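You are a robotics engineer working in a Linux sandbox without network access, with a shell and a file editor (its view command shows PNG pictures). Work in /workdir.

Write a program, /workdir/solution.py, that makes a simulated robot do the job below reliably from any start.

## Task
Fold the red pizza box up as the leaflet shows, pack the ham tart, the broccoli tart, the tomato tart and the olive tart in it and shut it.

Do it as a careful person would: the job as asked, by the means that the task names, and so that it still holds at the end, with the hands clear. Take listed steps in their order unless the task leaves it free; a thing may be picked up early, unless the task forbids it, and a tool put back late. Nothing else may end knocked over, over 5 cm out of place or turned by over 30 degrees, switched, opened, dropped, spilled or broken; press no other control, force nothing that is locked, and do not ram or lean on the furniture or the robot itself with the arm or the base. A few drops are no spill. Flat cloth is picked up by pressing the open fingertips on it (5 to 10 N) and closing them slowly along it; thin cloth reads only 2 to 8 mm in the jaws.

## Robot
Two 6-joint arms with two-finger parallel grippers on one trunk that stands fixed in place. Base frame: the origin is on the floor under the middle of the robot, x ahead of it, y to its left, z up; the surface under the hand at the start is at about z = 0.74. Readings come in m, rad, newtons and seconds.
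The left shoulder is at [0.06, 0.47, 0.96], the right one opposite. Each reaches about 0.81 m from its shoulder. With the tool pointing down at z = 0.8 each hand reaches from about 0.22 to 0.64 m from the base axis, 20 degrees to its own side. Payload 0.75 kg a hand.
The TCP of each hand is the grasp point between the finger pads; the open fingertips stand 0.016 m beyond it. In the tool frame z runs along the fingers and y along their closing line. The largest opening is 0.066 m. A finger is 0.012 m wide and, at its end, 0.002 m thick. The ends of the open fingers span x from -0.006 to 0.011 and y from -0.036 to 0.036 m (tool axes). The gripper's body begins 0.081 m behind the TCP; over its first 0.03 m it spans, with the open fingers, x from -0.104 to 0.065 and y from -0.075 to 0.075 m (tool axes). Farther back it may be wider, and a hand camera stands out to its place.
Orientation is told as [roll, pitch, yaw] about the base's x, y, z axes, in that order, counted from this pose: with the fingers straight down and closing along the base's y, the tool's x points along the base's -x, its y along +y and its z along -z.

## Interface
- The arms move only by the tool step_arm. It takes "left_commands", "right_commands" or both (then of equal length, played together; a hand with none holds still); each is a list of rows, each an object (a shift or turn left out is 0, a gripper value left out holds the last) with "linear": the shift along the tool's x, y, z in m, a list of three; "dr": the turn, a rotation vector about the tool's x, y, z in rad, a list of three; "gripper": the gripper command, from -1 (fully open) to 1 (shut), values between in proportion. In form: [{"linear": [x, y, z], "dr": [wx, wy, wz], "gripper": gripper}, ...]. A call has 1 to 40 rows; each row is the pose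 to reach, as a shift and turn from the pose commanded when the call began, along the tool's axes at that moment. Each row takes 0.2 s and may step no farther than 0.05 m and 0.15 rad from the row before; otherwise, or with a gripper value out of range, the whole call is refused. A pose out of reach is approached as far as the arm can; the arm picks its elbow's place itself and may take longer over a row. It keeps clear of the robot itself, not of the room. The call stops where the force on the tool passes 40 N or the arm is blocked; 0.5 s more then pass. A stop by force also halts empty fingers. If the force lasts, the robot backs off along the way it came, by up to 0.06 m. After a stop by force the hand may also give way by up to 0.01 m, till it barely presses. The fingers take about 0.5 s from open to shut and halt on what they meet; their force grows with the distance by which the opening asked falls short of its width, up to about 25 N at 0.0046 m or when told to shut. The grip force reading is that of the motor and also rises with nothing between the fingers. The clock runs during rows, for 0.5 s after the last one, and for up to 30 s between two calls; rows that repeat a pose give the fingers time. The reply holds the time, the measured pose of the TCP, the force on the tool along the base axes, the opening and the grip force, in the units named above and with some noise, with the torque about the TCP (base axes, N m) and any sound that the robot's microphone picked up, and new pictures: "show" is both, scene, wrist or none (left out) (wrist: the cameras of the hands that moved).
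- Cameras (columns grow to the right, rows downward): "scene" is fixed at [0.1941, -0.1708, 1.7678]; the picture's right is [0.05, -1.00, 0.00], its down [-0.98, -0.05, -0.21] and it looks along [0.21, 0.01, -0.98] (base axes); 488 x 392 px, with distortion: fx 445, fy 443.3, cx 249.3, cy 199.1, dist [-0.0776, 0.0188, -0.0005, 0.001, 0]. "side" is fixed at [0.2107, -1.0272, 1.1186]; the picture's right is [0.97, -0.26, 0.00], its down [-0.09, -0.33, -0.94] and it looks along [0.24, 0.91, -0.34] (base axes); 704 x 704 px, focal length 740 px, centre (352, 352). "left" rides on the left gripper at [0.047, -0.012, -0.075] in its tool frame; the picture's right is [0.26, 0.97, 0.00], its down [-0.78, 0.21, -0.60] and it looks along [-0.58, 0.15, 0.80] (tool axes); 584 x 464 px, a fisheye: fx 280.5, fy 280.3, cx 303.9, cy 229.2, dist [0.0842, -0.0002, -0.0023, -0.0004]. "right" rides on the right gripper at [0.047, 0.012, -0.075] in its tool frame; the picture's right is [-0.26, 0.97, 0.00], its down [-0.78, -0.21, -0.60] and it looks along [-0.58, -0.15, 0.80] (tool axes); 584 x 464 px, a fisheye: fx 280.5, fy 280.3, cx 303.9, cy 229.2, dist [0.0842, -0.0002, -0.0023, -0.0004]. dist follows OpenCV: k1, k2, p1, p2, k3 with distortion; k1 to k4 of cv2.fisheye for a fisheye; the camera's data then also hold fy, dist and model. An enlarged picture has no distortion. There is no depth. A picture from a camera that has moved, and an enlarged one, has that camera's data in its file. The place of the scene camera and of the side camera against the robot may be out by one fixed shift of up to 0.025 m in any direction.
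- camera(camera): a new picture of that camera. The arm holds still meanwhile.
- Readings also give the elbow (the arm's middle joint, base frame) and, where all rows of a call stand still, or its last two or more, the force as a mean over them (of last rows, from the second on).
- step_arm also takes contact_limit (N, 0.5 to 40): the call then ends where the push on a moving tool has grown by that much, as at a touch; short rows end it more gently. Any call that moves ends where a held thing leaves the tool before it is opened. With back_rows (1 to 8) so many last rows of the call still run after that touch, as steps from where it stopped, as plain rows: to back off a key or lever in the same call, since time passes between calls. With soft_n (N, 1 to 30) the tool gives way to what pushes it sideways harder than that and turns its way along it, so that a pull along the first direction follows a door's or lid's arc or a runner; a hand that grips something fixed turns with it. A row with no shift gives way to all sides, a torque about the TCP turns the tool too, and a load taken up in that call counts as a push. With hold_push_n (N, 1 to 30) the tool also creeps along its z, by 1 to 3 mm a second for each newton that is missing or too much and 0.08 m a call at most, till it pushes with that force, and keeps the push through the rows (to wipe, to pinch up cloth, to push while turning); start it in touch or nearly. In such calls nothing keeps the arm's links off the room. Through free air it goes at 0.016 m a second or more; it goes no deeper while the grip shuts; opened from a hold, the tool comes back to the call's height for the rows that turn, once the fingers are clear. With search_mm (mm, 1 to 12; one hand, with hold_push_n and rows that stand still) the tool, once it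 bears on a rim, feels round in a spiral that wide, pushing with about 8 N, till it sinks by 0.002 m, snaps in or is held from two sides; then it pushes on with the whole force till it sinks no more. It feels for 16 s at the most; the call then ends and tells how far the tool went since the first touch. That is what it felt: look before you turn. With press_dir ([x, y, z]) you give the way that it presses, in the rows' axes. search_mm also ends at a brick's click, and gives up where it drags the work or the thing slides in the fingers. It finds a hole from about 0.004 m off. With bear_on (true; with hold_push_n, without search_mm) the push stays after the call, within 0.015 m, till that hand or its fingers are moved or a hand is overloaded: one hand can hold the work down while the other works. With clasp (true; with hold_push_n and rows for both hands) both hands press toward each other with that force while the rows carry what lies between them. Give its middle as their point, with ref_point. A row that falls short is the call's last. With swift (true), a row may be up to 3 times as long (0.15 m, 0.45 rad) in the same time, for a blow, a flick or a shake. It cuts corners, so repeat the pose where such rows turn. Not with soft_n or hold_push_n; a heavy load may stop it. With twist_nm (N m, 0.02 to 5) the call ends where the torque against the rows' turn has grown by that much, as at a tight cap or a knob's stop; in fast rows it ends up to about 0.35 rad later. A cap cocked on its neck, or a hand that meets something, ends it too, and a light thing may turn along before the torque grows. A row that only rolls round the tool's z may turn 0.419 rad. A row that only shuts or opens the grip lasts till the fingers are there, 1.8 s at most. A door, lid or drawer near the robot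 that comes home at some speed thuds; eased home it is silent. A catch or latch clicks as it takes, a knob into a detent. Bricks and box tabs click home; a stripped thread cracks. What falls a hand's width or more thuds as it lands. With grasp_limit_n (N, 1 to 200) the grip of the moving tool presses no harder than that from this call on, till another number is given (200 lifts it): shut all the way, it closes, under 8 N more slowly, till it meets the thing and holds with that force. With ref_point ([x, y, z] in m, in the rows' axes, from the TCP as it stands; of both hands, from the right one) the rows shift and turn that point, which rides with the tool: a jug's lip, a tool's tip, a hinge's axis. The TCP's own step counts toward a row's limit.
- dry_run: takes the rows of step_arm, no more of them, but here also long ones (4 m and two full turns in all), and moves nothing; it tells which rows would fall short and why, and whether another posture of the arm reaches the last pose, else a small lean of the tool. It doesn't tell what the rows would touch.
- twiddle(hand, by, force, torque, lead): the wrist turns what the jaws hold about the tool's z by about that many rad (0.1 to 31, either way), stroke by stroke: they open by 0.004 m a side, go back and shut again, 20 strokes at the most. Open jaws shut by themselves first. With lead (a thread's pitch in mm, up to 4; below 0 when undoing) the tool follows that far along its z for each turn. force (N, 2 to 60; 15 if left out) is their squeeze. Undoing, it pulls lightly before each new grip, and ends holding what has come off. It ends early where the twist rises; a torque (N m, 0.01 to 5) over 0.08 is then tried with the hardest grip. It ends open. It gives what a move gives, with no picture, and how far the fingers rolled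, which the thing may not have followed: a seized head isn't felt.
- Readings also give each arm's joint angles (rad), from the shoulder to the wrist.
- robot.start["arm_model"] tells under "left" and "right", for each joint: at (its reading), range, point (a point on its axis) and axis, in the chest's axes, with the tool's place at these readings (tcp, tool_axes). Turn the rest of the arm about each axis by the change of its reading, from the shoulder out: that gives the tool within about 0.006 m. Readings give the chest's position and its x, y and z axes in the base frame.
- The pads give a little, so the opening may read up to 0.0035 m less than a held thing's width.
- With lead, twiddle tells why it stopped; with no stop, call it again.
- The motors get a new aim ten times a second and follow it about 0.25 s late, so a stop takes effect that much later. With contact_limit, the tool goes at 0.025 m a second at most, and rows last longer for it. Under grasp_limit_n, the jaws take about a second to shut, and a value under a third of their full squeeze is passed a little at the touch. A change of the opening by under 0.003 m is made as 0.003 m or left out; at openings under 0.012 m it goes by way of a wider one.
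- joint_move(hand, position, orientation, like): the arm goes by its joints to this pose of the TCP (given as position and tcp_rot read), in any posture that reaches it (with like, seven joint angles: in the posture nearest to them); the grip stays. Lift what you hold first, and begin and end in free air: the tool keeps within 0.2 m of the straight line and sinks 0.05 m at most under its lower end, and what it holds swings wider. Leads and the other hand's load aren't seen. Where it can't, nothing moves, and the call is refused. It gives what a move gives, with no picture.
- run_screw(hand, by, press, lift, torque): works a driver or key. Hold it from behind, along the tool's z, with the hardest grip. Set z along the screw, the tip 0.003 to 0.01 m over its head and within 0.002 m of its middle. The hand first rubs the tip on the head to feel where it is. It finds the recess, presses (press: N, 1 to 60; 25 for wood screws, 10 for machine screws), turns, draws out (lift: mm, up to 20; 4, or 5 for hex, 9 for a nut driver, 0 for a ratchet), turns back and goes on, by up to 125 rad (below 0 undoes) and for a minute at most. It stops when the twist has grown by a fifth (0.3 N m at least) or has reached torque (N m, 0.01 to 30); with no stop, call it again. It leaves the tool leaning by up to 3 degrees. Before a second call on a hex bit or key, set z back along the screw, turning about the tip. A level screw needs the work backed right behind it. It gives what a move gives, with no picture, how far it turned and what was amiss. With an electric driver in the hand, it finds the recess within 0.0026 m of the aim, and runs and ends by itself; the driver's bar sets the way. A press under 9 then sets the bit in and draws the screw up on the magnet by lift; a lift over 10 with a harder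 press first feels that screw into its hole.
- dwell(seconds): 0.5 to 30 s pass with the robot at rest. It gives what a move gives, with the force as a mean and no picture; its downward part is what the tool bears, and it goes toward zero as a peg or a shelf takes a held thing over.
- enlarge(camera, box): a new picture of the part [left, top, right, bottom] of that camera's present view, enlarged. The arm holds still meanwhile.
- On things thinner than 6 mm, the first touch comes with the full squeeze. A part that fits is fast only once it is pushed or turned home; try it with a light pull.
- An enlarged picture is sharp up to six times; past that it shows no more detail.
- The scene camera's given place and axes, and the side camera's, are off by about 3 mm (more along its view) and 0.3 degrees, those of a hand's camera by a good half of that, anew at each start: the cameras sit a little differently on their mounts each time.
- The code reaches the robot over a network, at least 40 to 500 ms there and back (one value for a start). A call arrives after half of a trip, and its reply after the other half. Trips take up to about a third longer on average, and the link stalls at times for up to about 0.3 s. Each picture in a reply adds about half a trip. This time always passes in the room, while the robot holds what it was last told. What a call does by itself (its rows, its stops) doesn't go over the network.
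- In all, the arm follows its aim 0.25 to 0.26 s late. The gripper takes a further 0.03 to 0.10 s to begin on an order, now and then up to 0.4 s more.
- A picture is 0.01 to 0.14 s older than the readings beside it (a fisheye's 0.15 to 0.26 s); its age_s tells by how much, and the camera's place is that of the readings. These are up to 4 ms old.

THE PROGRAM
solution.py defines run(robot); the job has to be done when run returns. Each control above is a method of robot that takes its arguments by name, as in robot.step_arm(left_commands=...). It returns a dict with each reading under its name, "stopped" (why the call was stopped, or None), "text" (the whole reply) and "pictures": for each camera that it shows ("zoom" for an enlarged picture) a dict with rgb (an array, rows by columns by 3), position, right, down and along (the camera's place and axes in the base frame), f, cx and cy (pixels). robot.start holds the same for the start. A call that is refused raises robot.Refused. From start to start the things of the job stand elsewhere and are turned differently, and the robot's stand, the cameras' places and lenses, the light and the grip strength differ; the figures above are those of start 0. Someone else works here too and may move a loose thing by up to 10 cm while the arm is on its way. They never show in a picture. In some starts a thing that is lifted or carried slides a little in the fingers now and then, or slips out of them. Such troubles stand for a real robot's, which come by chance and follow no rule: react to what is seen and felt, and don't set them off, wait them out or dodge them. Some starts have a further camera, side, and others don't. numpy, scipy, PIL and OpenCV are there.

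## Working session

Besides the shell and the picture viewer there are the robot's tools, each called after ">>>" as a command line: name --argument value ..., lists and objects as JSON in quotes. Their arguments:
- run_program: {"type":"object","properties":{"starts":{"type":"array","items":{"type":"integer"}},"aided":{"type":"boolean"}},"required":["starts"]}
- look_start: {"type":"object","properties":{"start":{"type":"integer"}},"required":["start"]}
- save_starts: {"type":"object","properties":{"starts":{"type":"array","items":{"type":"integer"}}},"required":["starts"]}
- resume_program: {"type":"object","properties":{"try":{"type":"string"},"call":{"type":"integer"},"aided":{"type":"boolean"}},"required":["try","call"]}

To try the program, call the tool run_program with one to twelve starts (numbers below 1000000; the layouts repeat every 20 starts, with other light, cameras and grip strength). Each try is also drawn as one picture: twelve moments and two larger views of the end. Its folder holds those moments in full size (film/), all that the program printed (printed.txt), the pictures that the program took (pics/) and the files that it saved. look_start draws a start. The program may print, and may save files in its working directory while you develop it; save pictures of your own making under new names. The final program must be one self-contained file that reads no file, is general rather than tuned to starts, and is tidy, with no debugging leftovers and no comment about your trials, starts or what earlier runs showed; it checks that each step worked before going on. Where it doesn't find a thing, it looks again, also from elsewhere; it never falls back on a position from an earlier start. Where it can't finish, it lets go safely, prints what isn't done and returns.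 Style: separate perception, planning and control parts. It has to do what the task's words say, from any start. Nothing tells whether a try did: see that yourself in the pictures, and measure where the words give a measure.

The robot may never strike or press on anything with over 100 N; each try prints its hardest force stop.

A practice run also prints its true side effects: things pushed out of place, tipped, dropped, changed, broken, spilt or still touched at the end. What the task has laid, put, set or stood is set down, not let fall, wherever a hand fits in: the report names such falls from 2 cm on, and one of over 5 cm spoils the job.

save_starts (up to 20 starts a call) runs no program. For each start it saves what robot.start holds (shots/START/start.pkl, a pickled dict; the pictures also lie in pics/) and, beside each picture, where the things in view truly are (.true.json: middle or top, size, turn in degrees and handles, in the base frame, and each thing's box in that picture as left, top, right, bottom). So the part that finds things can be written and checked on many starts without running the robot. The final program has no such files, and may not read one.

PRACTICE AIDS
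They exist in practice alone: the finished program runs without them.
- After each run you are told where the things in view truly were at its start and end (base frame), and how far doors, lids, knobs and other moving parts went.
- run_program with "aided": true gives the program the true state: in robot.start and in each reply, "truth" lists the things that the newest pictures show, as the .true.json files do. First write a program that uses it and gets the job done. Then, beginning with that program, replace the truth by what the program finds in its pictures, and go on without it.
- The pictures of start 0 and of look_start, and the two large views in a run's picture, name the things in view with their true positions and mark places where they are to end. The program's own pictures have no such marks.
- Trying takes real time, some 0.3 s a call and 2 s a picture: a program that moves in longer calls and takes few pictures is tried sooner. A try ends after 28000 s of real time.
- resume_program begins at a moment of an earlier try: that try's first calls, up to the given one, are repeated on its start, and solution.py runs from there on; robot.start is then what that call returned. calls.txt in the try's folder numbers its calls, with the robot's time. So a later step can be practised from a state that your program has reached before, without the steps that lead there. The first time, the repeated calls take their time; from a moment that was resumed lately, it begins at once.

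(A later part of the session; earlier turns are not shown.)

View /workdir/tmp/a.png

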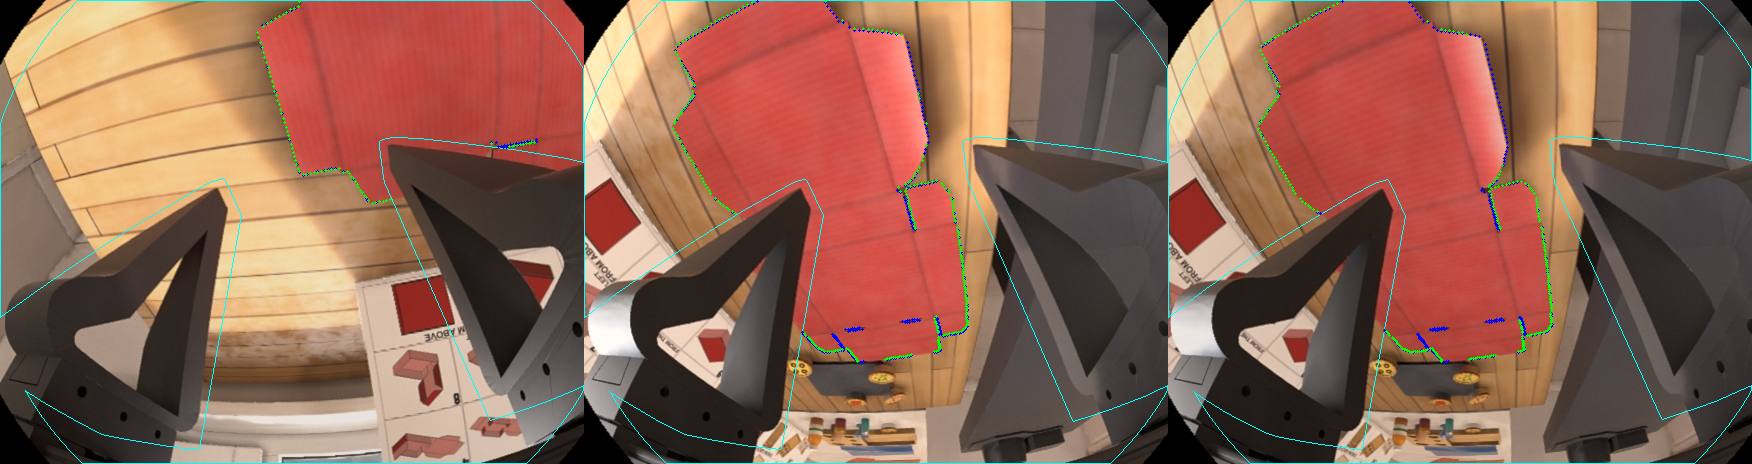

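```bash
cd /workdir; ls; wc -l dev/*.py; cat mk
```

```text
__pycache__
dev
mk
pics
runs
shots
solution.py
start0
tmp
  143 dev/a_geo.py
  149 dev/b_box.py
  235 dev/c_see.py
   23 dev/cal0.py
   17 dev/e1.py
   26 dev/e10.py
    3 dev/e11.py
    8 dev/e12.py
   22 dev/e2.py
   16 dev/e3.py
   22 dev/e4.py
   19 dev/e5.py
   13 dev/e6.py
   23 dev/e7.py
   16 dev/e8.py
   26 dev/e9.py
  147 dev/e_plan.py
  185 dev/f_ctl.py
  134 dev/g_job.py
   33 dev/kin0.py
   70 dev/lib0.py
   11 dev/mont.py
   31 dev/pin0.py
   59 dev/vis0.py
   40 dev/x_dev.py
 1471 total
#!/bin/bash
# ./mk exp.py [runs/NNN/ck_name.pkl]
cd /workdir; cat dev/[a-w]_*.py dev/x_dev.py dev/$1 > solution.py
if [ -n "$2" ]; then python3 -c "
import base64,zlib,sys
print('STATE='+repr(base64.b64encode(zlib.compress(open('$2','rb').read())).decode()))" >> solution.py; fi
python3 -m py_compile solution.py
```

```bash
cd /workdir; cat dev/a_geo.py dev/b_box.py
```

```text
from copy import copy
from dataclasses import dataclass, field, replace

import cv2
import numpy as np
from scipy.ndimage import map_coordinates
from scipy.optimize import least_squares
from scipy.spatial.transform import Rotation

# ---------------------------------------------------------------------------
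# Geometry
# ---------------------------------------------------------------------------

MM = 0.001
X, Y, Z = np.eye(3)
rad, deg = np.radians, np.degrees
TOOL_DOWN = np.diag([-1.0, 1.0, -1.0])
OPEN = 66 * MM


def vec(*values):
    return np.array(values, float)


def unit(v):
    return v / np.linalg.norm(v)


def rot(rotvec):
    return Rotation.from_rotvec(rotvec).as_matrix()


def rotvec(matrix):
    return Rotation.from_matrix(matrix).as_rotvec()


def rot_x(a):
    c, s = np.cos(a), np.sin(a)
    return np.array([[1, 0, 0], [0, c, -s], [0, s, c]])


def rot_y(a):
    c, s = np.cos(a), np.sin(a)
    return np.array([[c, 0, s], [0, 1, 0], [-s, 0, c]])


def rot_z(a):
    c, s = np.cos(a), np.sin(a)
    return np.array([[c, -s, 0], [s, c, 0], [0, 0, 1]])


def wrap(angle):
    return (angle + np.pi) % (2 * np.pi) - np.pi


def tool_axes(along, closing):
    """Tool orientation with the fingers along one direction, closing along another."""
    z = unit(along)
    y = unit(closing - z * (closing @ z))
    return np.stack([np.cross(y, z), y, z], axis=1)


class Failure(Exception):
    """A step of the job could not be done."""


@dataclass
class Way:
    """A true tool pose, with the opening asked and the force and torque to exert there."""

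    p: np.ndarray
    R: np.ndarray
    width: float = OPEN
    force: np.ndarray = field(default_factory=lambda: np.zeros(3))
    torque: np.ndarray = field(default_factory=lambda: np.zeros(3))

    def toward(self, other, t):
        def mix(a, b):
            return a + (b - a) * t

        R = self.R @ rot(rotvec(self.R.T @ other.R) * t)
        return Way(mix(self.p, other.p), R, mix(self.width, other.width),
                   mix(self.force, other.force), mix(self.torque, other.torque))

    def shifted(self, by, **changes):
        return replace(self, p=self.p + by, **changes)


class Kinematics:
    """Joint angles to tool pose and back, for one arm."""

    UPPER, OFFSET, FORE, HAND = 0.3, 0.06, 0.3, 0.2
    LOW = vec(-3.054, -1.815, 0.035, -3.054, -1.8326, -3.054)
    HIGH = vec(3.054, 1.2217, 3.1067, 3.054, 2.199, 3.054)
    FLANGE = np.array([[0, 0, 1], [0, 1, 0], [-1, 0, 0.0]])

    def __init__(self, side):
        left = side == "left"
        self.shoulder = vec(0.06, 0.47 if left else -0.47, 0.96)
        self.sign = vec(-1, 1, 1, -1, 1, -1) if left else np.ones(6)

    def chain(self, q):
        """Tool position and axes, then each joint's axis and a point on it."""
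        q = q * self.sign
        waist = rot_z(q[0])
        upper = waist @ rot_y(q[1])
        fore = upper @ rot_y(q[2] - np.pi / 2)
        rolled = fore @ rot_x(q[3])
        hand = rolled @ rot_y(q[4]) @ rot_x(q[5])
        elbow = self.shoulder + upper @ vec(self.OFFSET, 0, self.UPPER)
        wrist = elbow + fore[:, 0] * self.FORE
        axes = np.array([Z, waist[:, 1], waist[:, 1], fore[:, 0], rolled[:, 1], hand[:, 0]])
        points = np.array([self.shoulder, self.shoulder, elbow, wrist, wrist, wrist])
        return wrist + hand[:, 0] * self.HAND, hand @ self.FLANGE, axes * self.sign[:, None], points

    def forward(self, q):
        return self.chain(q)[:2]

    def inverse(self, p, R):
        """Joint angles with the elbow up and the wrist bent down, or None if too far."""
        w = p - R[:, 2] * self.HAND - self.shoulder
        reach, span = np.hypot(w[0], w[1]), np.linalg.norm(w)
        a, b = np.hypot(self.OFFSET, self.UPPER), self.FORE
        if not 0.1 < span < a + b:
            return None
        bend = np.arctan2(self.OFFSET, self.UPPER)
        q0 = np.arctan2(w[1], w[0])
        q1 = np.arctan2(reach, w[2]) - np.arccos((a * a + span * span - b * b) / (2 * a * span)) - bend
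        q2 = np.pi - np.arccos((a * a + b * b - span * span) / (2 * a * b)) + bend
        m = (rot_z(q0) @ rot_y(q1 + q2 - np.pi / 2)).T @ R @ self.FLANGE.T
        q3 = np.arctan2(m[1, 0], -m[2, 0])
        q4 = np.arccos(np.clip(m[0, 0], -1, 1))
        q5 = np.arctan2(m[0, 1], m[0, 2])
        return vec(q0, q1, q2, q3, q4, q5) * self.sign

    def margin(self, q):
        """How far (rad) a posture is from the joints' ends and from a straight wrist or elbow."""
        if q is None:
            return -1.0
        q = q * self.sign
        return min((q - self.LOW).min(), (self.HIGH - q).min(), q[4] - 0.2, q[2] - 0.35)


# ---------------------------------------------------------------------------
# The box: its die-cut shape, and where its panels are once creases are bent
# ---------------------------------------------------------------------------

TABLE = 0.74
CARD = 3 * MM


@dataclass
class Panel:
    """A panel of the flat blank: x toward the left side, y toward the front wall."""

    parent: str
    hinge: np.ndarray
    out: np.ndarray
    corners: np.ndarray

    @property
    def length(self):
        return ((self.corners - self.hinge) @ self.out).max()

    def depth(self, points):
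        """How far points of the blank's plane lie inside the (convex) panel."""
        a = self.corners[:, :2]
        side = np.roll(a, -1, axis=0) - a
        inward = np.stack([-side[:, 1], side[:, 0]], axis=1) / np.linalg.norm(side, axis=1)[:, None]
        return (points[:, :2] @ inward.T - (a * inward).sum(1)).min(1)


def die_cut():
    panels = {}

    def add(name, parent, hinge, out, corners):
        corners = np.array([(*c, 0) for c in corners]) * MM
        if np.cross(corners[1] - corners[0], corners[2] - corners[1])[2] < 0:
            corners = corners[::-1]
        panels[name] = Panel(parent, vec(*hinge, 0) * MM, vec(*out, 0), corners)

    def strip(name, parent, y0, x0, y1, x1):
        add(name, parent, (0, y0), (0, np.sign(y1 - y0)), [(x0, y0), (x1, y1), (-x1, y1), (-x0, y0)])

    strip("base", "", -91.6, 86.5, 91.6, 86.5)
    strip("front wall", "base", 91.6, 88, 144.7, 88)
    strip("wall top", "front wall", 144.7, 84.4, 151.5, 84.4)
    strip("inner wall", "wall top", 151.5, 84.4, 202.6, 81.2)
    strip("back wall", "base", -91.6, 88, -145, 88)
    strip("lid", "back wall", -145, 82, -317.5, 82)
    strip("flap", "lid", -317.5, 76, -361.5, 65.5)
    side = [(86.5, -88.3), (139.7, -88.3), (139.7, 88.3), (86.5, 88.3)]
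    ear = [(90.1, 88.3), (137.8, 88.3), (137.8, 128.1), (127.9, 148.3), (90.1, 148.3)]
    wing = [(82, -151), (91, -152.5), (103, -160), (115, -177), (126.5, -200), (126.5, -293), (82, -310)]
    for hand, sx in (("left", 1), ("right", -1)):
        add(f"{hand} side", "base", (sx * 86.5, 0), (sx, 0), [(sx * x, y) for x, y in side])
        add(f"{hand} wing", "lid", (sx * 82, -246), (sx, 0), [(sx * x, y) for x, y in wing])
        for end, sy in (("front", 1), ("back", -1)):
            add(f"{hand} {end} ear", f"{hand} side", (sx * 114, sy * 88.3), (0, sy),
                [(sx * x, sy * y) for x, y in ear])
    return panels


PANELS = die_cut()
NAMES = list(PANELS)
TAB_SPAN, SLOT_SPAN = (32 * MM, 65 * MM), (83.1 * MM, 87.7 * MM)


def cut_edges(step=4 * MM):
    """Points along the blank's cut edges, their outward normals and their panels' numbers."""
    rows = []

    def add(name, a, b):
        length = np.linalg.norm(b - a)
        normal = np.cross((b - a) / length, Z)
        for s in np.arange(3 * MM, length - 2.5 * MM, step):
            point = a + (b - a) * s / length
            tab = name == "inner wall" and normal[1] > 0.9 and \
                TAB_SPAN[0] - 3 * MM < abs(point[0]) < TAB_SPAN[1] + 3 * MM
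            beyond = (point + normal * 0.5 * MM)[None]
            joined = any(other != name and p.depth(beyond)[0] > 0 for other, p in PANELS.items())
            if not tab and not joined:
                rows.append((point, normal, NAMES.index(name)))

    for name, panel in PANELS.items():
        for a, b in zip(panel.corners, np.roll(panel.corners, -1, axis=0)):
            add(name, a, b)
    for low, high in (TAB_SPAN, (-TAB_SPAN[1], -TAB_SPAN[0])):
        add("base", vec(high, SLOT_SPAN[0], 0), vec(low, SLOT_SPAN[0], 0))
        add("base", vec(low, SLOT_SPAN[1], 0), vec(high, SLOT_SPAN[1], 0))
    return [np.array(column) for column in zip(*rows)]


EDGE_POINTS, EDGE_NORMALS, EDGE_PANELS = cut_edges()


def carried_by(name):
    """The panel and all that hang on it."""
    return [name] + [n for child, p in PANELS.items() if p.parent == name for n in carried_by(child)]


@dataclass
class Box:
    """Where the middle of the base lies (on its underside), and each crease's angle."""

    p: np.ndarray
    heading: float
    angles: dict = field(default_factory=lambda: dict.fromkeys(NAMES[1:], 0.0))

    @property
    def R(self):
        return rot_z(self.heading)

    def at(self, x, y, z=0.0):
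        return self.p + self.R @ vec(x, y, z)

    def bent(self, **angles):
        return replace(self, angles={**self.angles, **angles})

    def frames(self):
        """For each panel, the shift and turn that take it from the flat blank to its place."""
        frames = {"base": (self.p + Z * CARD / 2, self.R)}
        for name in NAMES[1:]:
            panel = PANELS[name]
            p, R = frames[panel.parent]
            a = self.angles[name]
            bent = R @ (rot_x(a * panel.out[1]) if panel.out[1] else rot_y(-a * panel.out[0]))
            frames[name] = (p + (R - bent) @ panel.hinge, bent)
        return [np.array(column) for column in zip(*frames.values())]

    def place(self, points, panels):
        """World positions of points of the flat blank that lie on the numbered panels."""
        p, R = self.frames()
        return p[panels] + np.einsum("nij,nj->ni", R[panels], points)

    def point(self, name, x, y, z=0.0):
        return self.place(vec(x, y, z)[None], [NAMES.index(name)])[0]

    def outlines(self):
        return [p + panel.corners @ R.T for p, R, panel in zip(*self.frames(), PANELS.values())]

    def hides(self, eye, points, panels):
        """Which points are hidden from the eye by another panel."""
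        hidden = np.zeros(len(points), bool)
        for number, (p, R, panel) in enumerate(zip(*self.frames(), PANELS.values())):
            start, ends = (eye - p) @ R, (points - p) @ R
            behind = (ends[:, 2] * np.sign(start[2]) < 0) & (panels != number)
            t = start[2] / np.where(behind, start[2] - ends[:, 2], 1.0)
            hidden |= behind & (panel.depth(start + (ends - start) * t[:, None]) > -2.5 * MM)
        return hidden
```

```bash
cd /workdir; cat dev/c_see.py
```

```text
# ---------------------------------------------------------------------------
# Perception
# ---------------------------------------------------------------------------


class View:
    """A picture, the camera's lens and pose, and how red each pixel is."""

    FINGER = np.array([(x, y, z) for z, xs, ys in ((19, (-7, 10), (-2, 4)), (-62, (-26, 25), (5, 44)))
                       for x in xs for y in ys]) * MM

    def __init__(self, picture):
        self.lens, self.rgb = picture, np.asarray(picture["rgb"])
        self.p = np.array(picture["position"], float)
        u, _, vt = np.linalg.svd(np.stack([picture[k] for k in ("right", "down", "along")], axis=1))
        self.R = u @ vt
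        self.pivot = self.p
        self.log = np.log(cv2.GaussianBlur(self.rgb.astype(np.float32), (0, 0), 0.7) + 8)
        self.red = self.log @ np.float32([1, -2, 1])
        self.clear = np.ones(self.red.shape, np.uint8)

    def mask_hand(self, p, R, width):
        """Leave out the fingers of the hand that carries the camera, and the lens's dark rim."""
        rows, columns = np.indices(self.clear.shape)
        self.clear[np.hypot(columns - self.lens["cx"], rows - self.lens["cy"]) > 1.15 * self.lens["f"]] = 0
        t = np.linspace(0, 1, 9)[:, None, None, None]
        for sign in (1, -1):
            corners = (self.FINGER + Y * width / 2) * (1, sign, 1)
            chords = (corners[:, None] * t + corners * (1 - t)).reshape(-1, 3)
            hull = cv2.convexHull(self.project(p + chords @ R.T).astype(np.int32))
            cv2.fillConvexPoly(self.clear, hull, 0)

    def pixels(self, local):
        lens, x, y, z = self.lens, local[..., 0], local[..., 1], local[..., 2]
        if lens.get("model") == "fisheye":
            r = np.hypot(x, y) + 1e-12
            t = np.arctan2(r, z)
            scale = t * np.polyval([*lens["dist"][::-1], 1], np.minimum(t, 1.5) ** 2) / r
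            x, y = x * scale, y * scale
        else:
            z = np.maximum(z, 1e-3)
            x, y = x / z, y / z
            if lens.get("dist") is not None:
                k1, k2, p1, p2, k3 = lens["dist"]
                r2 = np.minimum(x * x + y * y, 1.5)
                scale = 1 + r2 * (k1 + r2 * (k2 + r2 * k3))
                x, y = (x * scale + 2 * p1 * x * y + p2 * (r2 + 2 * x * x),
                        y * scale + 2 * p2 * x * y + p1 * (r2 + 2 * y * y))
        return np.stack([lens["f"] * x + lens["cx"], lens.get("fy", lens["f"]) * y + lens["cy"]], axis=-1)

    def project(self, points):
        return self.pixels((points - self.p) @ self.R)

    def sample(self, image, pixels, outside=0.0):
        return map_coordinates(image, [pixels[..., 1], pixels[..., 0]], order=1, cval=outside, output=float)

    def sees(self, pixels):
        return self.sample(self.clear, pixels) > 0.99


@dataclass
class Edges:
    """Points on the box's cut edges, with where and which way round they show in a picture."""

    points: np.ndarray
    panels: np.ndarray
    pixels: np.ndarray
    normals: np.ndarray

    def __getitem__(self, which):
        return Edges(self.points[which], self.panels[which], self.pixels[which], self.normals[which])

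    def __len__(self):
        return len(self.points)

    def misfit(self, view, box, p, R):
        """Distance in pixels from each edge as seen to the box as a camera at p, R would see it."""
        local = (box.place(self.points, self.panels) - p) @ R
        return ((view.pixels(local) - self.pixels) * self.normals).sum(1)


def expected_edges(view, box, names=NAMES):
    """The rims of the red faces that are turned toward the camera and in plain sight."""
    chosen = np.isin(EDGE_PANELS, [NAMES.index(name) for name in names])
    flat, out, panels = EDGE_POINTS[chosen], EDGE_NORMALS[chosen], EDGE_PANELS[chosen]
    sight = view.p - box.place(flat, panels)
    facing = (sight * box.frames()[1][panels, :, 2]).sum(1) / np.linalg.norm(sight, axis=1)
    flat = flat + np.outer(np.sign(facing), Z * CARD / 2)
    points = box.place(flat, panels)
    pixels = view.project(points)
    along = view.project(box.place(flat + np.cross(Z, out) * MM, panels)) - pixels
    normals = along[:, ::-1] * (1, -1) / np.linalg.norm(along, axis=1)[:, None]
    across = ((view.project(box.place(flat + out * MM, panels)) - pixels) * normals).sum(1)
    normals *= np.sign(across)[:, None]
    plain = view.sees(pixels) & ~box.hides(view.p, points, panels) & (np.abs(facing) > 0.07)
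    return Edges(flat, panels, pixels, normals)[plain]


def red_steps(view, edges, reach):
    """How sharply the red falls off at each half pixel within reach of the expected edges."""
    offsets = np.arange(-reach - 2.5, reach + 2.51, 0.5)
    lines = edges.pixels[:, None] + edges.normals[:, None] * offsets[:, None]
    red = np.where(view.sees(lines), view.sample(view.red, lines), np.nan)
    smooth = (red[:, :-2] + red[:, 1:-1] + red[:, 2:]) / 3
    steps = np.where(smooth[:, :-6] > 0.4, smooth[:, :-6] - smooth[:, 6:], 0.0)
    return offsets[4:-4], np.nan_to_num(steps)


def measured_edges(view, edges, reach):
    """Those expected edges that show within reach, moved to where they do."""
    offsets, steps = red_steps(view, edges, reach)
    rows = np.arange(len(edges))
    peak = (steps[:, 1:-1] >= steps[:, :-2]) & (steps[:, 1:-1] > steps[:, 2:])
    nearness = 1 - 0.4 * np.abs(offsets[1:-1]) / reach
    best = (np.minimum(steps[:, 1:-1], 0.6) * peak * nearness).argmax(1) + 1
    before, top, after = (steps[rows, best + k] for k in (-1, 0, 1))
    shift = offsets[best] + 0.25 * (before - after) / np.minimum(before - 2 * top + after, -1e-6)
    found = (top > 0.2) & peak[rows, best - 1]
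    return replace(edges, pixels=edges.pixels + edges.normals * shift[:, None])[found]


def robust_solve(misfit, start, spread, scale, rounds=3):
    """Gauss-Newton on pixel misfits, heeding outliers little; each unknown is drawn toward 0."""
    x = start.copy()
    for _ in range(rounds):
        r = misfit(x)
        J = np.stack([(misfit(x + 1e-6 * e) - r) / 1e-6 for e in np.eye(len(x))], axis=1)
        weight = 0.25 / (1 + (r / scale) ** 2) ** 2
        information = J.T @ (J * weight[:, None]) + np.diag(spread ** -2.0)
        x -= np.linalg.solve(information, J.T @ (r * weight) + x / spread ** 2)
    return x, np.sqrt(np.diag(np.linalg.inv(information)))


@dataclass
class Sighting:
    """The box as fitted to a picture."""

    box: Box
    edges: Edges
    share: float
    doubt: dict


def fit_box(view, box, reaches, loose=(), slack=1.0, names=NAMES):
    """Fit the box's place and its creases' angles to the edges in a picture.

    The loose creases may be at any angle, the others near the known one. Slack
    scales how far the camera's height and lean are distrusted.
    """
    creases = [name for name in NAMES[1:] if name in loose or abs(box.angles[name]) > 0.01]
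    spread = vec(0.03, 0.03, 1.5 * MM * slack, 0.2, rad(0.4) * slack, rad(0.4) * slack,
                 *(rad(30 if name in loose else 1.5) for name in creases))

    def state(x):
        angles = {name: box.angles[name] + change for name, change in zip(creases, x[6:])}
        lean = rot_x(x[4]) @ rot_y(x[5])
        return (Box(box.p + x[:3], box.heading + x[3], {**box.angles, **angles}),
                view.pivot + lean @ (view.p - view.pivot), lean @ view.R)

    x, leaned = np.zeros(len(spread)), copy(view)
    for reach in reaches:
        fitted, leaned.p, leaned.R = state(x)
        expected = expected_edges(leaned, fitted, names)
        edges = measured_edges(view, expected, reach)
        x, doubt = robust_solve(lambda x: edges.misfit(view, *state(x)), x, spread, max(1.0, reach / 2))
    edges = edges[np.abs(edges.misfit(view, *state(x))) < 1.2]
    return Sighting(state(x)[0], edges, len(edges) / max(len(expected), 60),
                    {"place": np.hypot(*doubt[:2]), **dict(zip(creases, doubt[6:]))})


def scan_creases(view, box, names, low, high):
    """The box with these creases at the common angle at which their panels' edges show best."""
    def score(angle):
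        edges = expected_edges(view, box.bent(**dict.fromkeys(names, angle)), carried_by(names[0]))
        steps = red_steps(view, edges, 1.5)[1].max(1)
        return np.clip(steps, 0, 0.5).sum() / (len(edges) + 8)

    best = max(np.arange(low, high, rad(2) / len(names)), key=score)
    return box.bent(**dict.fromkeys(names, best))


def search_box(view, box, headings, radius):
    """The box moved to where, within radius of its place, its red shape fits the picture best."""
    cell, half = 4 * MM, 100
    count = int(radius / cell) + half
    dx, dy = np.meshgrid(*[np.arange(-count, count + 1) * cell] * 2)
    pixels = view.project(np.stack([box.p[0] + dx, box.p[1] + dy, np.full_like(dx, TABLE)], axis=-1))
    seen = view.sees(pixels)
    red = np.clip((view.sample(view.red - np.median(view.red), pixels) - 0.3) / 0.25, 0, 1) * seen
    inside, beside = np.float32(red - 0.35 * seen), np.float32(red)
    best = (-np.inf, box)
    for heading in headings:
        shape = np.zeros((2 * half + 1, 2 * half + 1), np.float32)
        for outline in replace(box, heading=heading).outlines():
            rays = outline - view.p
            shadow = view.p + rays * ((TABLE - view.p[2]) / np.minimum(rays[:, 2:], -0.02))
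            cv2.fillConvexPoly(shape, np.round((shadow - box.p)[:, :2] / cell + half).astype(np.int32), 1)
        rim = cv2.dilate(shape, np.ones((9, 9))) - shape
        score = cv2.matchTemplate(inside, shape, cv2.TM_CCORR) - 2 * cv2.matchTemplate(beside, rim, cv2.TM_CCORR)
        _, top, _, place = cv2.minMaxLoc(score)
        if top > best[0]:
            shift = (vec(*place, 0) - (count - half) * (X + Y)) * cell
            best = (top, replace(box, p=box.p + shift, heading=heading))
    return best[1]


@dataclass
class Shot:
    """A wrist picture of the flat blank, for calibrating the arm that took it."""

    q: np.ndarray
    view: View
    edges: Edges


def calibrate(arm, shots, box, box_known):
    """Find the arm's joint offsets and its camera's seat; returns the box and the misfit in pixels."""
    shift, place = (6 * MM, 1e-5) if box_known else (2 * MM, 0.03)
    spread = vec(*[0.05] * 6, *[shift] * 3, *[2 * MM] * 3, *[0.004] * 3, place, place, 3 * place)

    def apply(x):
        arm.offset, arm.shift, arm.seat = x[:6], x[6:9], x[9:15]
        return replace(box, p=box.p + vec(*x[15:17], 0), heading=box.heading + x[17])

    def misfit(x):
        moved = apply(x)
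        return np.concatenate([s.edges.misfit(s.view, moved, *arm.camera(s.q)) for s in shots])

    x = np.zeros(len(spread))
    for scale in (40, 6, 2):
        x, _ = robust_solve(misfit, x, spread, scale)
    error = np.median(np.abs(misfit(x)))
    return apply(x), error
```

```bash
cd /workdir; cat dev/e_plan.py dev/f_ctl.py
```

```text
# ---------------------------------------------------------------------------
# Planning
# ---------------------------------------------------------------------------

TIP, TIP_X, TIP_HALF, TIP_THICK = 16 * MM, 2 * MM, 5.5 * MM, 1.6 * MM
FINGER_LEAN = rad(7)
PRESS = 20.0
HOVER = TABLE + 85 * MM


def hand_axes(yaw, lean_x=0.0, lean_y=0.0):
    """Fingers down, turned by yaw; then the fingertips swung toward the base's x and y."""
    return rot_y(-lean_x) @ rot_x(lean_y) @ rot_z(yaw) @ TOOL_DOWN


def calibration_ways(side, box):
    """Hand poses that show the flat blank from varied postures."""
    middle = box.at(0, -80 * MM)[1]
    front = box.at(0, 200 * MM)[1]
    if side == "right":
        table = [(0.40, middle + 0.16, 0.17, 0, 0, 0), (0.46, middle + 0.10, 0.12, -80, 8, 25),
                 (0.46, middle - 0.02, 0.13, -100, -25, 0), (0.44, middle - 0.13, 0.12, -60, 0, -28),
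                 (0.34, middle - 0.10, 0.19, 10, -15, 0), (0.33, middle - 0.02, 0.12, 70, -25, -10),
                 (0.35, middle + 0.09, 0.12, 90, 0, 28), (0.42, middle + 0.12, 0.13, 30, -20, -15)]
    else:
        near = max(front + 0.08, 0.0)
        table = [(0.33, near + 0.04, 0.24, -30, 0, -25), (0.40, near + 0.02, 0.16, -90, 10, -30),
                 (0.30, near - 0.02, 0.14, -130, 0, -20), (0.28, near - 0.05, 0.15, -60, 20, -35),
                 (0.38, near + 0.02, 0.20, 0, -15, -35), (0.30, near + 0.03, 0.26, -100, 0, -10)]
    return [Way(vec(x, y, TABLE + z), hand_axes(*rad(angles))) for x, y, z, *angles in table]


@dataclass
class Stance:
    """One fingertip stands on the card and holds it down while the other finger works.

    The hand is posed about that anchor: the working finger lies toward out,
    roll leans the hand away from it, and pitch leans it across that line.
    """

    anchor: np.ndarray
    out: np.ndarray
    sign: int = 1
    pitch: float = 0.0

    def axes(self, roll=0.0, yaw=0.0):
        out = rot_z(yaw) @ self.out
        along, closing = out * np.sin(roll) - Z * np.cos(roll), out * np.cos(roll) + Z * np.sin(roll)
        return tool_axes(along, closing * self.sign) @ rot_y(self.pitch * self.sign)

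    def foot(self, R, width):
        """From the TCP to the anchor finger's place on the card."""
        corners = [R @ vec(TIP_X + x, -self.sign * (width / 2 + y), TIP)
                   for x in (-TIP_HALF, TIP_HALF) for y in (0, TIP_THICK)]
        return vec(*(R @ vec(TIP_X, -self.sign * (width / 2 + TIP_THICK), TIP))[:2], min(c[2] for c in corners))

    def way(self, width, roll=0.0, yaw=0.0, height=0.0, squeeze=0.0, press=0.0, pull=0.0):
        R = self.axes(roll, yaw)
        foot = self.foot(R, width)
        force = -Z * press - rot_z(yaw) @ self.out * pull
        return Way(self.anchor + Z * height - foot, R, max(width - squeeze, 0.0), force, np.cross(foot, force))

    def as_felt(self, arm):
        """The same stance about the place where the anchor finger now is."""
        p, R = arm.pose()
        return replace(self, anchor=p + self.foot(R, arm.width))


@dataclass
class Flap:
    """A panel to bend up off the table, in the plane across its crease."""

    name: str
    creases: tuple
    root: str
    spots: tuple

    def angle(self, box):
        return sum(box.angles[name] for name in self.creases)

    def stance(self, box, inset, spot, sign, pitch):
        panel = PANELS[self.creases[0]]
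        flat = panel.hinge - panel.out * (inset + TIP_THICK) + np.abs(np.cross(Z, panel.out)) * spot
        return Stance(box.at(flat[0], flat[1], CARD), box.R @ panel.out, sign, pitch)

    def face(self, angle):
        """The root and the free end of the outer face, from the crease: (outward, up)."""
        root = np.zeros(2)
        for number, name in enumerate(self.creases[:-1], 1):
            part = angle * number / len(self.creases)
            root = root + PANELS[name].length * vec(np.cos(part), np.sin(part))
        root = root + CARD / 2 * vec(np.sin(angle), -np.cos(angle))
        return root, root + PANELS[self.creases[-1]].length * vec(np.cos(angle), np.sin(angle))

    def opening(self, angle, inset, roll):
        """The opening at which the working finger touches the flap."""
        anchor = vec(-inset, CARD / 2)
        closing, up = vec(np.cos(roll), np.sin(roll)), vec(-np.sin(roll), np.cos(roll))
        root, end = (point - anchor for point in self.face(angle))
        by_end = end @ closing - max(end @ up, 0.0) * np.tan(FINGER_LEAN)
        if angle - roll < rad(60):
            return by_end
        by_tip = root @ closing - (root @ up) / np.tan(angle - roll)
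        return max(by_end, by_tip)

    def widest_inset(self, angle, gap):
        """How far inside the crease the anchor can stand with the flap between the open fingers."""
        return OPEN - gap - self.opening(angle, 0.0, 0.0)


FLAPS = {flap.name: flap for flap in (
    Flap("left side", ("left side",), "base", (0, -0.03, 0.03, -0.06, 0.06)),
    Flap("right side", ("right side",), "base", (0, -0.03, 0.03, -0.06, 0.06)),
    Flap("inner wall", ("wall top", "inner wall"), "front wall", (0, -0.018, 0.018)),
    Flap("left wing", ("left wing",), "lid", (0, -0.033, 0.033)),
    Flap("right wing", ("right wing",), "lid", (0, -0.033, 0.033)),
    Flap("flap", ("flap",), "lid", (0, -0.025, 0.025, -0.05, 0.05)))}


def best_stance(arm, flap, box, inset, roll):
    """The most upright stance from which the arm can roll that far with room in its joints."""
    def cost(choice):
        stance = flap.stance(box, inset, *choice)
        ways = [stance.way(50 * MM, r) for r in np.linspace(0, roll, 5)] + [stance.way(OPEN, height=0.08)]
        margin = arm.margin(ways)
        if margin < 0:
            return 100 - margin
        turn = abs(arm.joints(ways[0])[5] - arm.q[5])
        return 30 * max(0.0, 0.15 - margin) + 3 * abs(choice[2]) + 4 * abs(choice[0]) + 0.05 * turn

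    choices = [(spot, sign, rad(pitch)) for spot in flap.spots for sign in (1, -1)
               for pitch in (0, 8, -8, 15, -15, 22, -22)]
    return min(choices, key=cost)


def overfold_path(flap, stance, inset, start, peak, top_roll):
    """Poses that squeeze and roll a raised flap from one angle to another; and those that let it back."""
    bend, back = [], []
    for angle in np.linspace(start, peak, 2 + int((peak - start) / rad(5))):
        roll = np.clip(angle - rad(60), 0, top_roll)
        width = min(flap.opening(angle, inset, roll), OPEN)
        load = np.clip((angle - start) / rad(40), 0, 1)
        bend.append(stance.way(width, roll, squeeze=4 * MM * load, press=PRESS, pull=5 * load))
        back.append(stance.way(min(width + 3 * MM, OPEN), roll, press=8))
    return bend, back[::-1][1::2]


# ---------------------------------------------------------------------------
# Control
# ---------------------------------------------------------------------------


class Arm:
    """Turns true tool poses into commands, allowing for soft, sticky, offset joints."""

    STIFFNESS = vec(165, 245, 420, 50, 115, 15)
    FRICTION = vec(0.7, 4.5, 5.0, 2.5, 2.5, 2.5) * 0.001
    LOAD_FRICTION = vec(0, 28, 0, 0, 0, 0) * 0.001
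    WEIGHT = 15.0
    SAG = vec(0, 49, 25, 70, 25, 0) * 0.001

    def __init__(self, side, reply):
        self.side = side
        self.kin = Kinematics(side)
        self.offset, self.shift, self.seat = np.zeros(6), np.zeros(3), np.zeros(6)
        self.bias, self.lean = np.zeros(6), np.zeros(6)
        self.read(reply)
        view = View(reply["pictures"][side])
        self.mount = (self.read_R.T @ (view.p - self.read_p), self.read_R.T @ view.R)
        self.goal = Way(*self.pose(), self.width)
        self.restart()
        self.adrift = True

    def read(self, reply):
        side = self.side
        self.read_p = np.array(reply[side + "_position"])
        self.read_R = Rotation.from_euler("xyz", reply[side + "_tcp_rot"]).as_matrix() @ TOOL_DOWN
        self.width = reply[side + "_width"]
        self.grip_force = reply[side + "_grip_force"]
        self.force = np.array(reply[side + "_contact_force"])
        q = self.kin.inverse(self.read_p, self.read_R)
        self.q = np.delete(reply[side + "_joint angles"], 2) if q is None else q

    def restart(self):
        """Take the measured pose as the commanded one, as the robot does after a stop."""
        self.command = (self.read_p, self.read_R)
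        self.goal = Way(*self.pose(), self.goal.width)
        self.lean[:] = 0

    def pose(self, q=None):
        """Where the tool truly is at these (or the present) joint readings."""
        p, R = self.kin.forward((self.q if q is None else q) + self.offset)
        return p + self.shift, R

    def camera(self, q=None):
        p, R = self.pose(q)
        return p + R @ (self.mount[0] + self.seat[:3]), R @ rot(self.seat[3:]) @ self.mount[1]

    def view(self, picture):
        view = View(picture)
        view.mask_hand(self.read_p, self.read_R, self.width)
        view.p, view.R = self.camera()
        view.pivot = self.pose()[0]
        return view

    def joints(self, way):
        q = self.kin.inverse(way.p - self.shift, way.R)
        return None if q is None else q - self.offset

    def margin(self, ways):
        return min(self.kin.margin(self.joints(way)) for way in ways)

    def aim(self, way):
        """The pose to command so that the tool comes to rest at the way point."""
        q, before = self.joints(way), self.joints(self.goal)
        if q is None:
            raise Failure(f"the {self.side} hand can't reach that far")
        if before is not None:
            self.lean = np.clip(self.lean + (q - before) / 0.002, -1, 1)
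            self.bias *= np.exp(-np.abs(q - before).max() / 0.3)
        self.goal = way
        p, R, axes, points = self.kin.chain(q)
        lever = np.cross(axes, p - 0.1 * R[:, 2] - points)[:, 2]
        borne = max(0.0, 1 + way.force[2] / self.WEIGHT)
        friction = self.lean * (self.FRICTION + self.LOAD_FRICTION * np.abs(lever) * borne)
        load = (np.cross(axes, p - points) @ way.force + axes @ way.torque) / self.STIFFNESS
        return self.kin.forward(q + self.bias + friction + self.SAG * lever + load)

    def learn_error(self):
        """Fold what is left of the position error into the next commands."""
        error = self.joints(self.goal) - self.q
        off = np.abs(error) > 0.0008
        self.bias = np.clip(self.bias + error * off, -0.03, 0.03)
        self.lean = np.where(off, np.sign(error), self.lean)

    def error(self):
        return np.linalg.norm(self.pose()[0] - self.goal.p)


class Rig:
    """The robot: plays paths on its arms and takes pictures."""

    ROW_SHIFT, ROW_TURN, ROWS = 0.048, 0.145, 40

    def __init__(self, robot):
        self.robot = robot
        self.reply = robot.start
        self.arms = {side: Arm(side, robot.start) for side in ("left", "right")}
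        self.left, self.right = self.arms["left"], self.arms["right"]

    def note(self, reply):
        if "left_position" in reply:
            self.reply = reply
            for arm in self.arms.values():
                arm.read(reply)
        return reply

    def anchor(self, arm):
        """Make the commanded pose known exactly; only in free air."""
        p, R = arm.aim(Way(*arm.pose(), arm.goal.width))
        angles = Rotation.from_matrix(R @ TOOL_DOWN).as_euler("xyz")
        self.note(self.robot.joint_move(hand=arm.side, position=p.tolist(), orientation=angles.tolist()))
        arm.command, arm.adrift = (p, R), False

    def play(self, paths, speed=0.03, turn=0.1, hold=1, **options):
        """Move arms through their way points (speed in m, turn in rad a row); True unless stopped."""
        rows = {arm: self._rows(arm, ways, speed, turn) for arm, ways in paths.items()}
        count = max(len(r) for r in rows.values()) + hold
        for r in rows.values():
            r += [r[-1]] * (count - len(r))
        for first in range(0, count, self.ROWS):
            calls = {}
            for arm, r in rows.items():
                part, (p0, R0) = r[first:first + self.ROWS], arm.command
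                calls[arm.side + "_commands"] = [
                    {"linear": (R0.T @ (w.p - p0)).tolist(), "dr": rotvec(R0.T @ w.R).tolist(),
                     "gripper": float(np.clip(1 - 2 * w.width / OPEN, -1, 1))} for w in part]
                arm.command = (part[-1].p, part[-1].R)
            reply = self.note(self.robot.step_arm(**calls, **options))
            for arm in rows:
                arm.adrift |= f"{arm.side} hand out of reach" in reply["text"]
                if reply["stopped"]:
                    arm.restart()
            if reply["stopped"]:
                return False
        return True

    def _rows(self, arm, ways, speed, turn):
        def steps(a, b, shift, angle):
            need = max(np.linalg.norm(b.p - a.p) / shift, np.linalg.norm(rotvec(a.R.T @ b.R)) / angle)
            count = max(1, int(np.ceil(need - 1e-6)))
            return [a.toward(b, (i + 1) / count) for i in range(count)]

        rows, last = [], Way(*arm.command, arm.goal.width)
        for way in ways:
            for step in steps(arm.goal, way, speed, turn):
                row = Way(*arm.aim(step), step.width)
                rows += steps(last, row, self.ROW_SHIFT, self.ROW_TURN)
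                last = row
        return rows

    def move(self, arm, ways, **options):
        return self.play({arm: ways}, **options)

    def travel(self, arm, way, height, **options):
        """Go to a pose by way of a safe height, turning the wrist as its joints allow."""
        if arm.adrift:
            self.anchor(arm)
        start = replace(arm.goal, force=np.zeros(3), torque=np.zeros(3))
        ends = [w.shifted(Z * max(0.0, height - w.p[2])) for w in (start, way)]
        q0, q1 = (arm.joints(w) for w in ends)
        if q0 is None or q1 is None:
            raise Failure(f"the {arm.side} hand can't reach that far")
        count = 1 + int(np.abs(q1 - q0).max() / 0.3)
        ways = ends[:1]
        for t in np.arange(1, count + 1) / count:
            ways.append(replace(ends[0].toward(ends[1], t), R=arm.pose(q0 + (q1 - q0) * t)[1]))
        return self.move(arm, ways + [way], speed=0.035, turn=0.13, **options)

    def picture(self, arm):
        """What the resting hand's camera sees."""
        return arm.view(self.note(self.robot.camera(camera=arm.side))["pictures"][arm.side])

    def settle(self, arm, tolerance=0.8 * MM, tries=3):
        """Trim a free hand onto its goal."""
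        for _ in range(tries):
            if arm.error() < tolerance:
                break
            arm.learn_error()
            self.move(arm, [arm.goal], hold=2)
```

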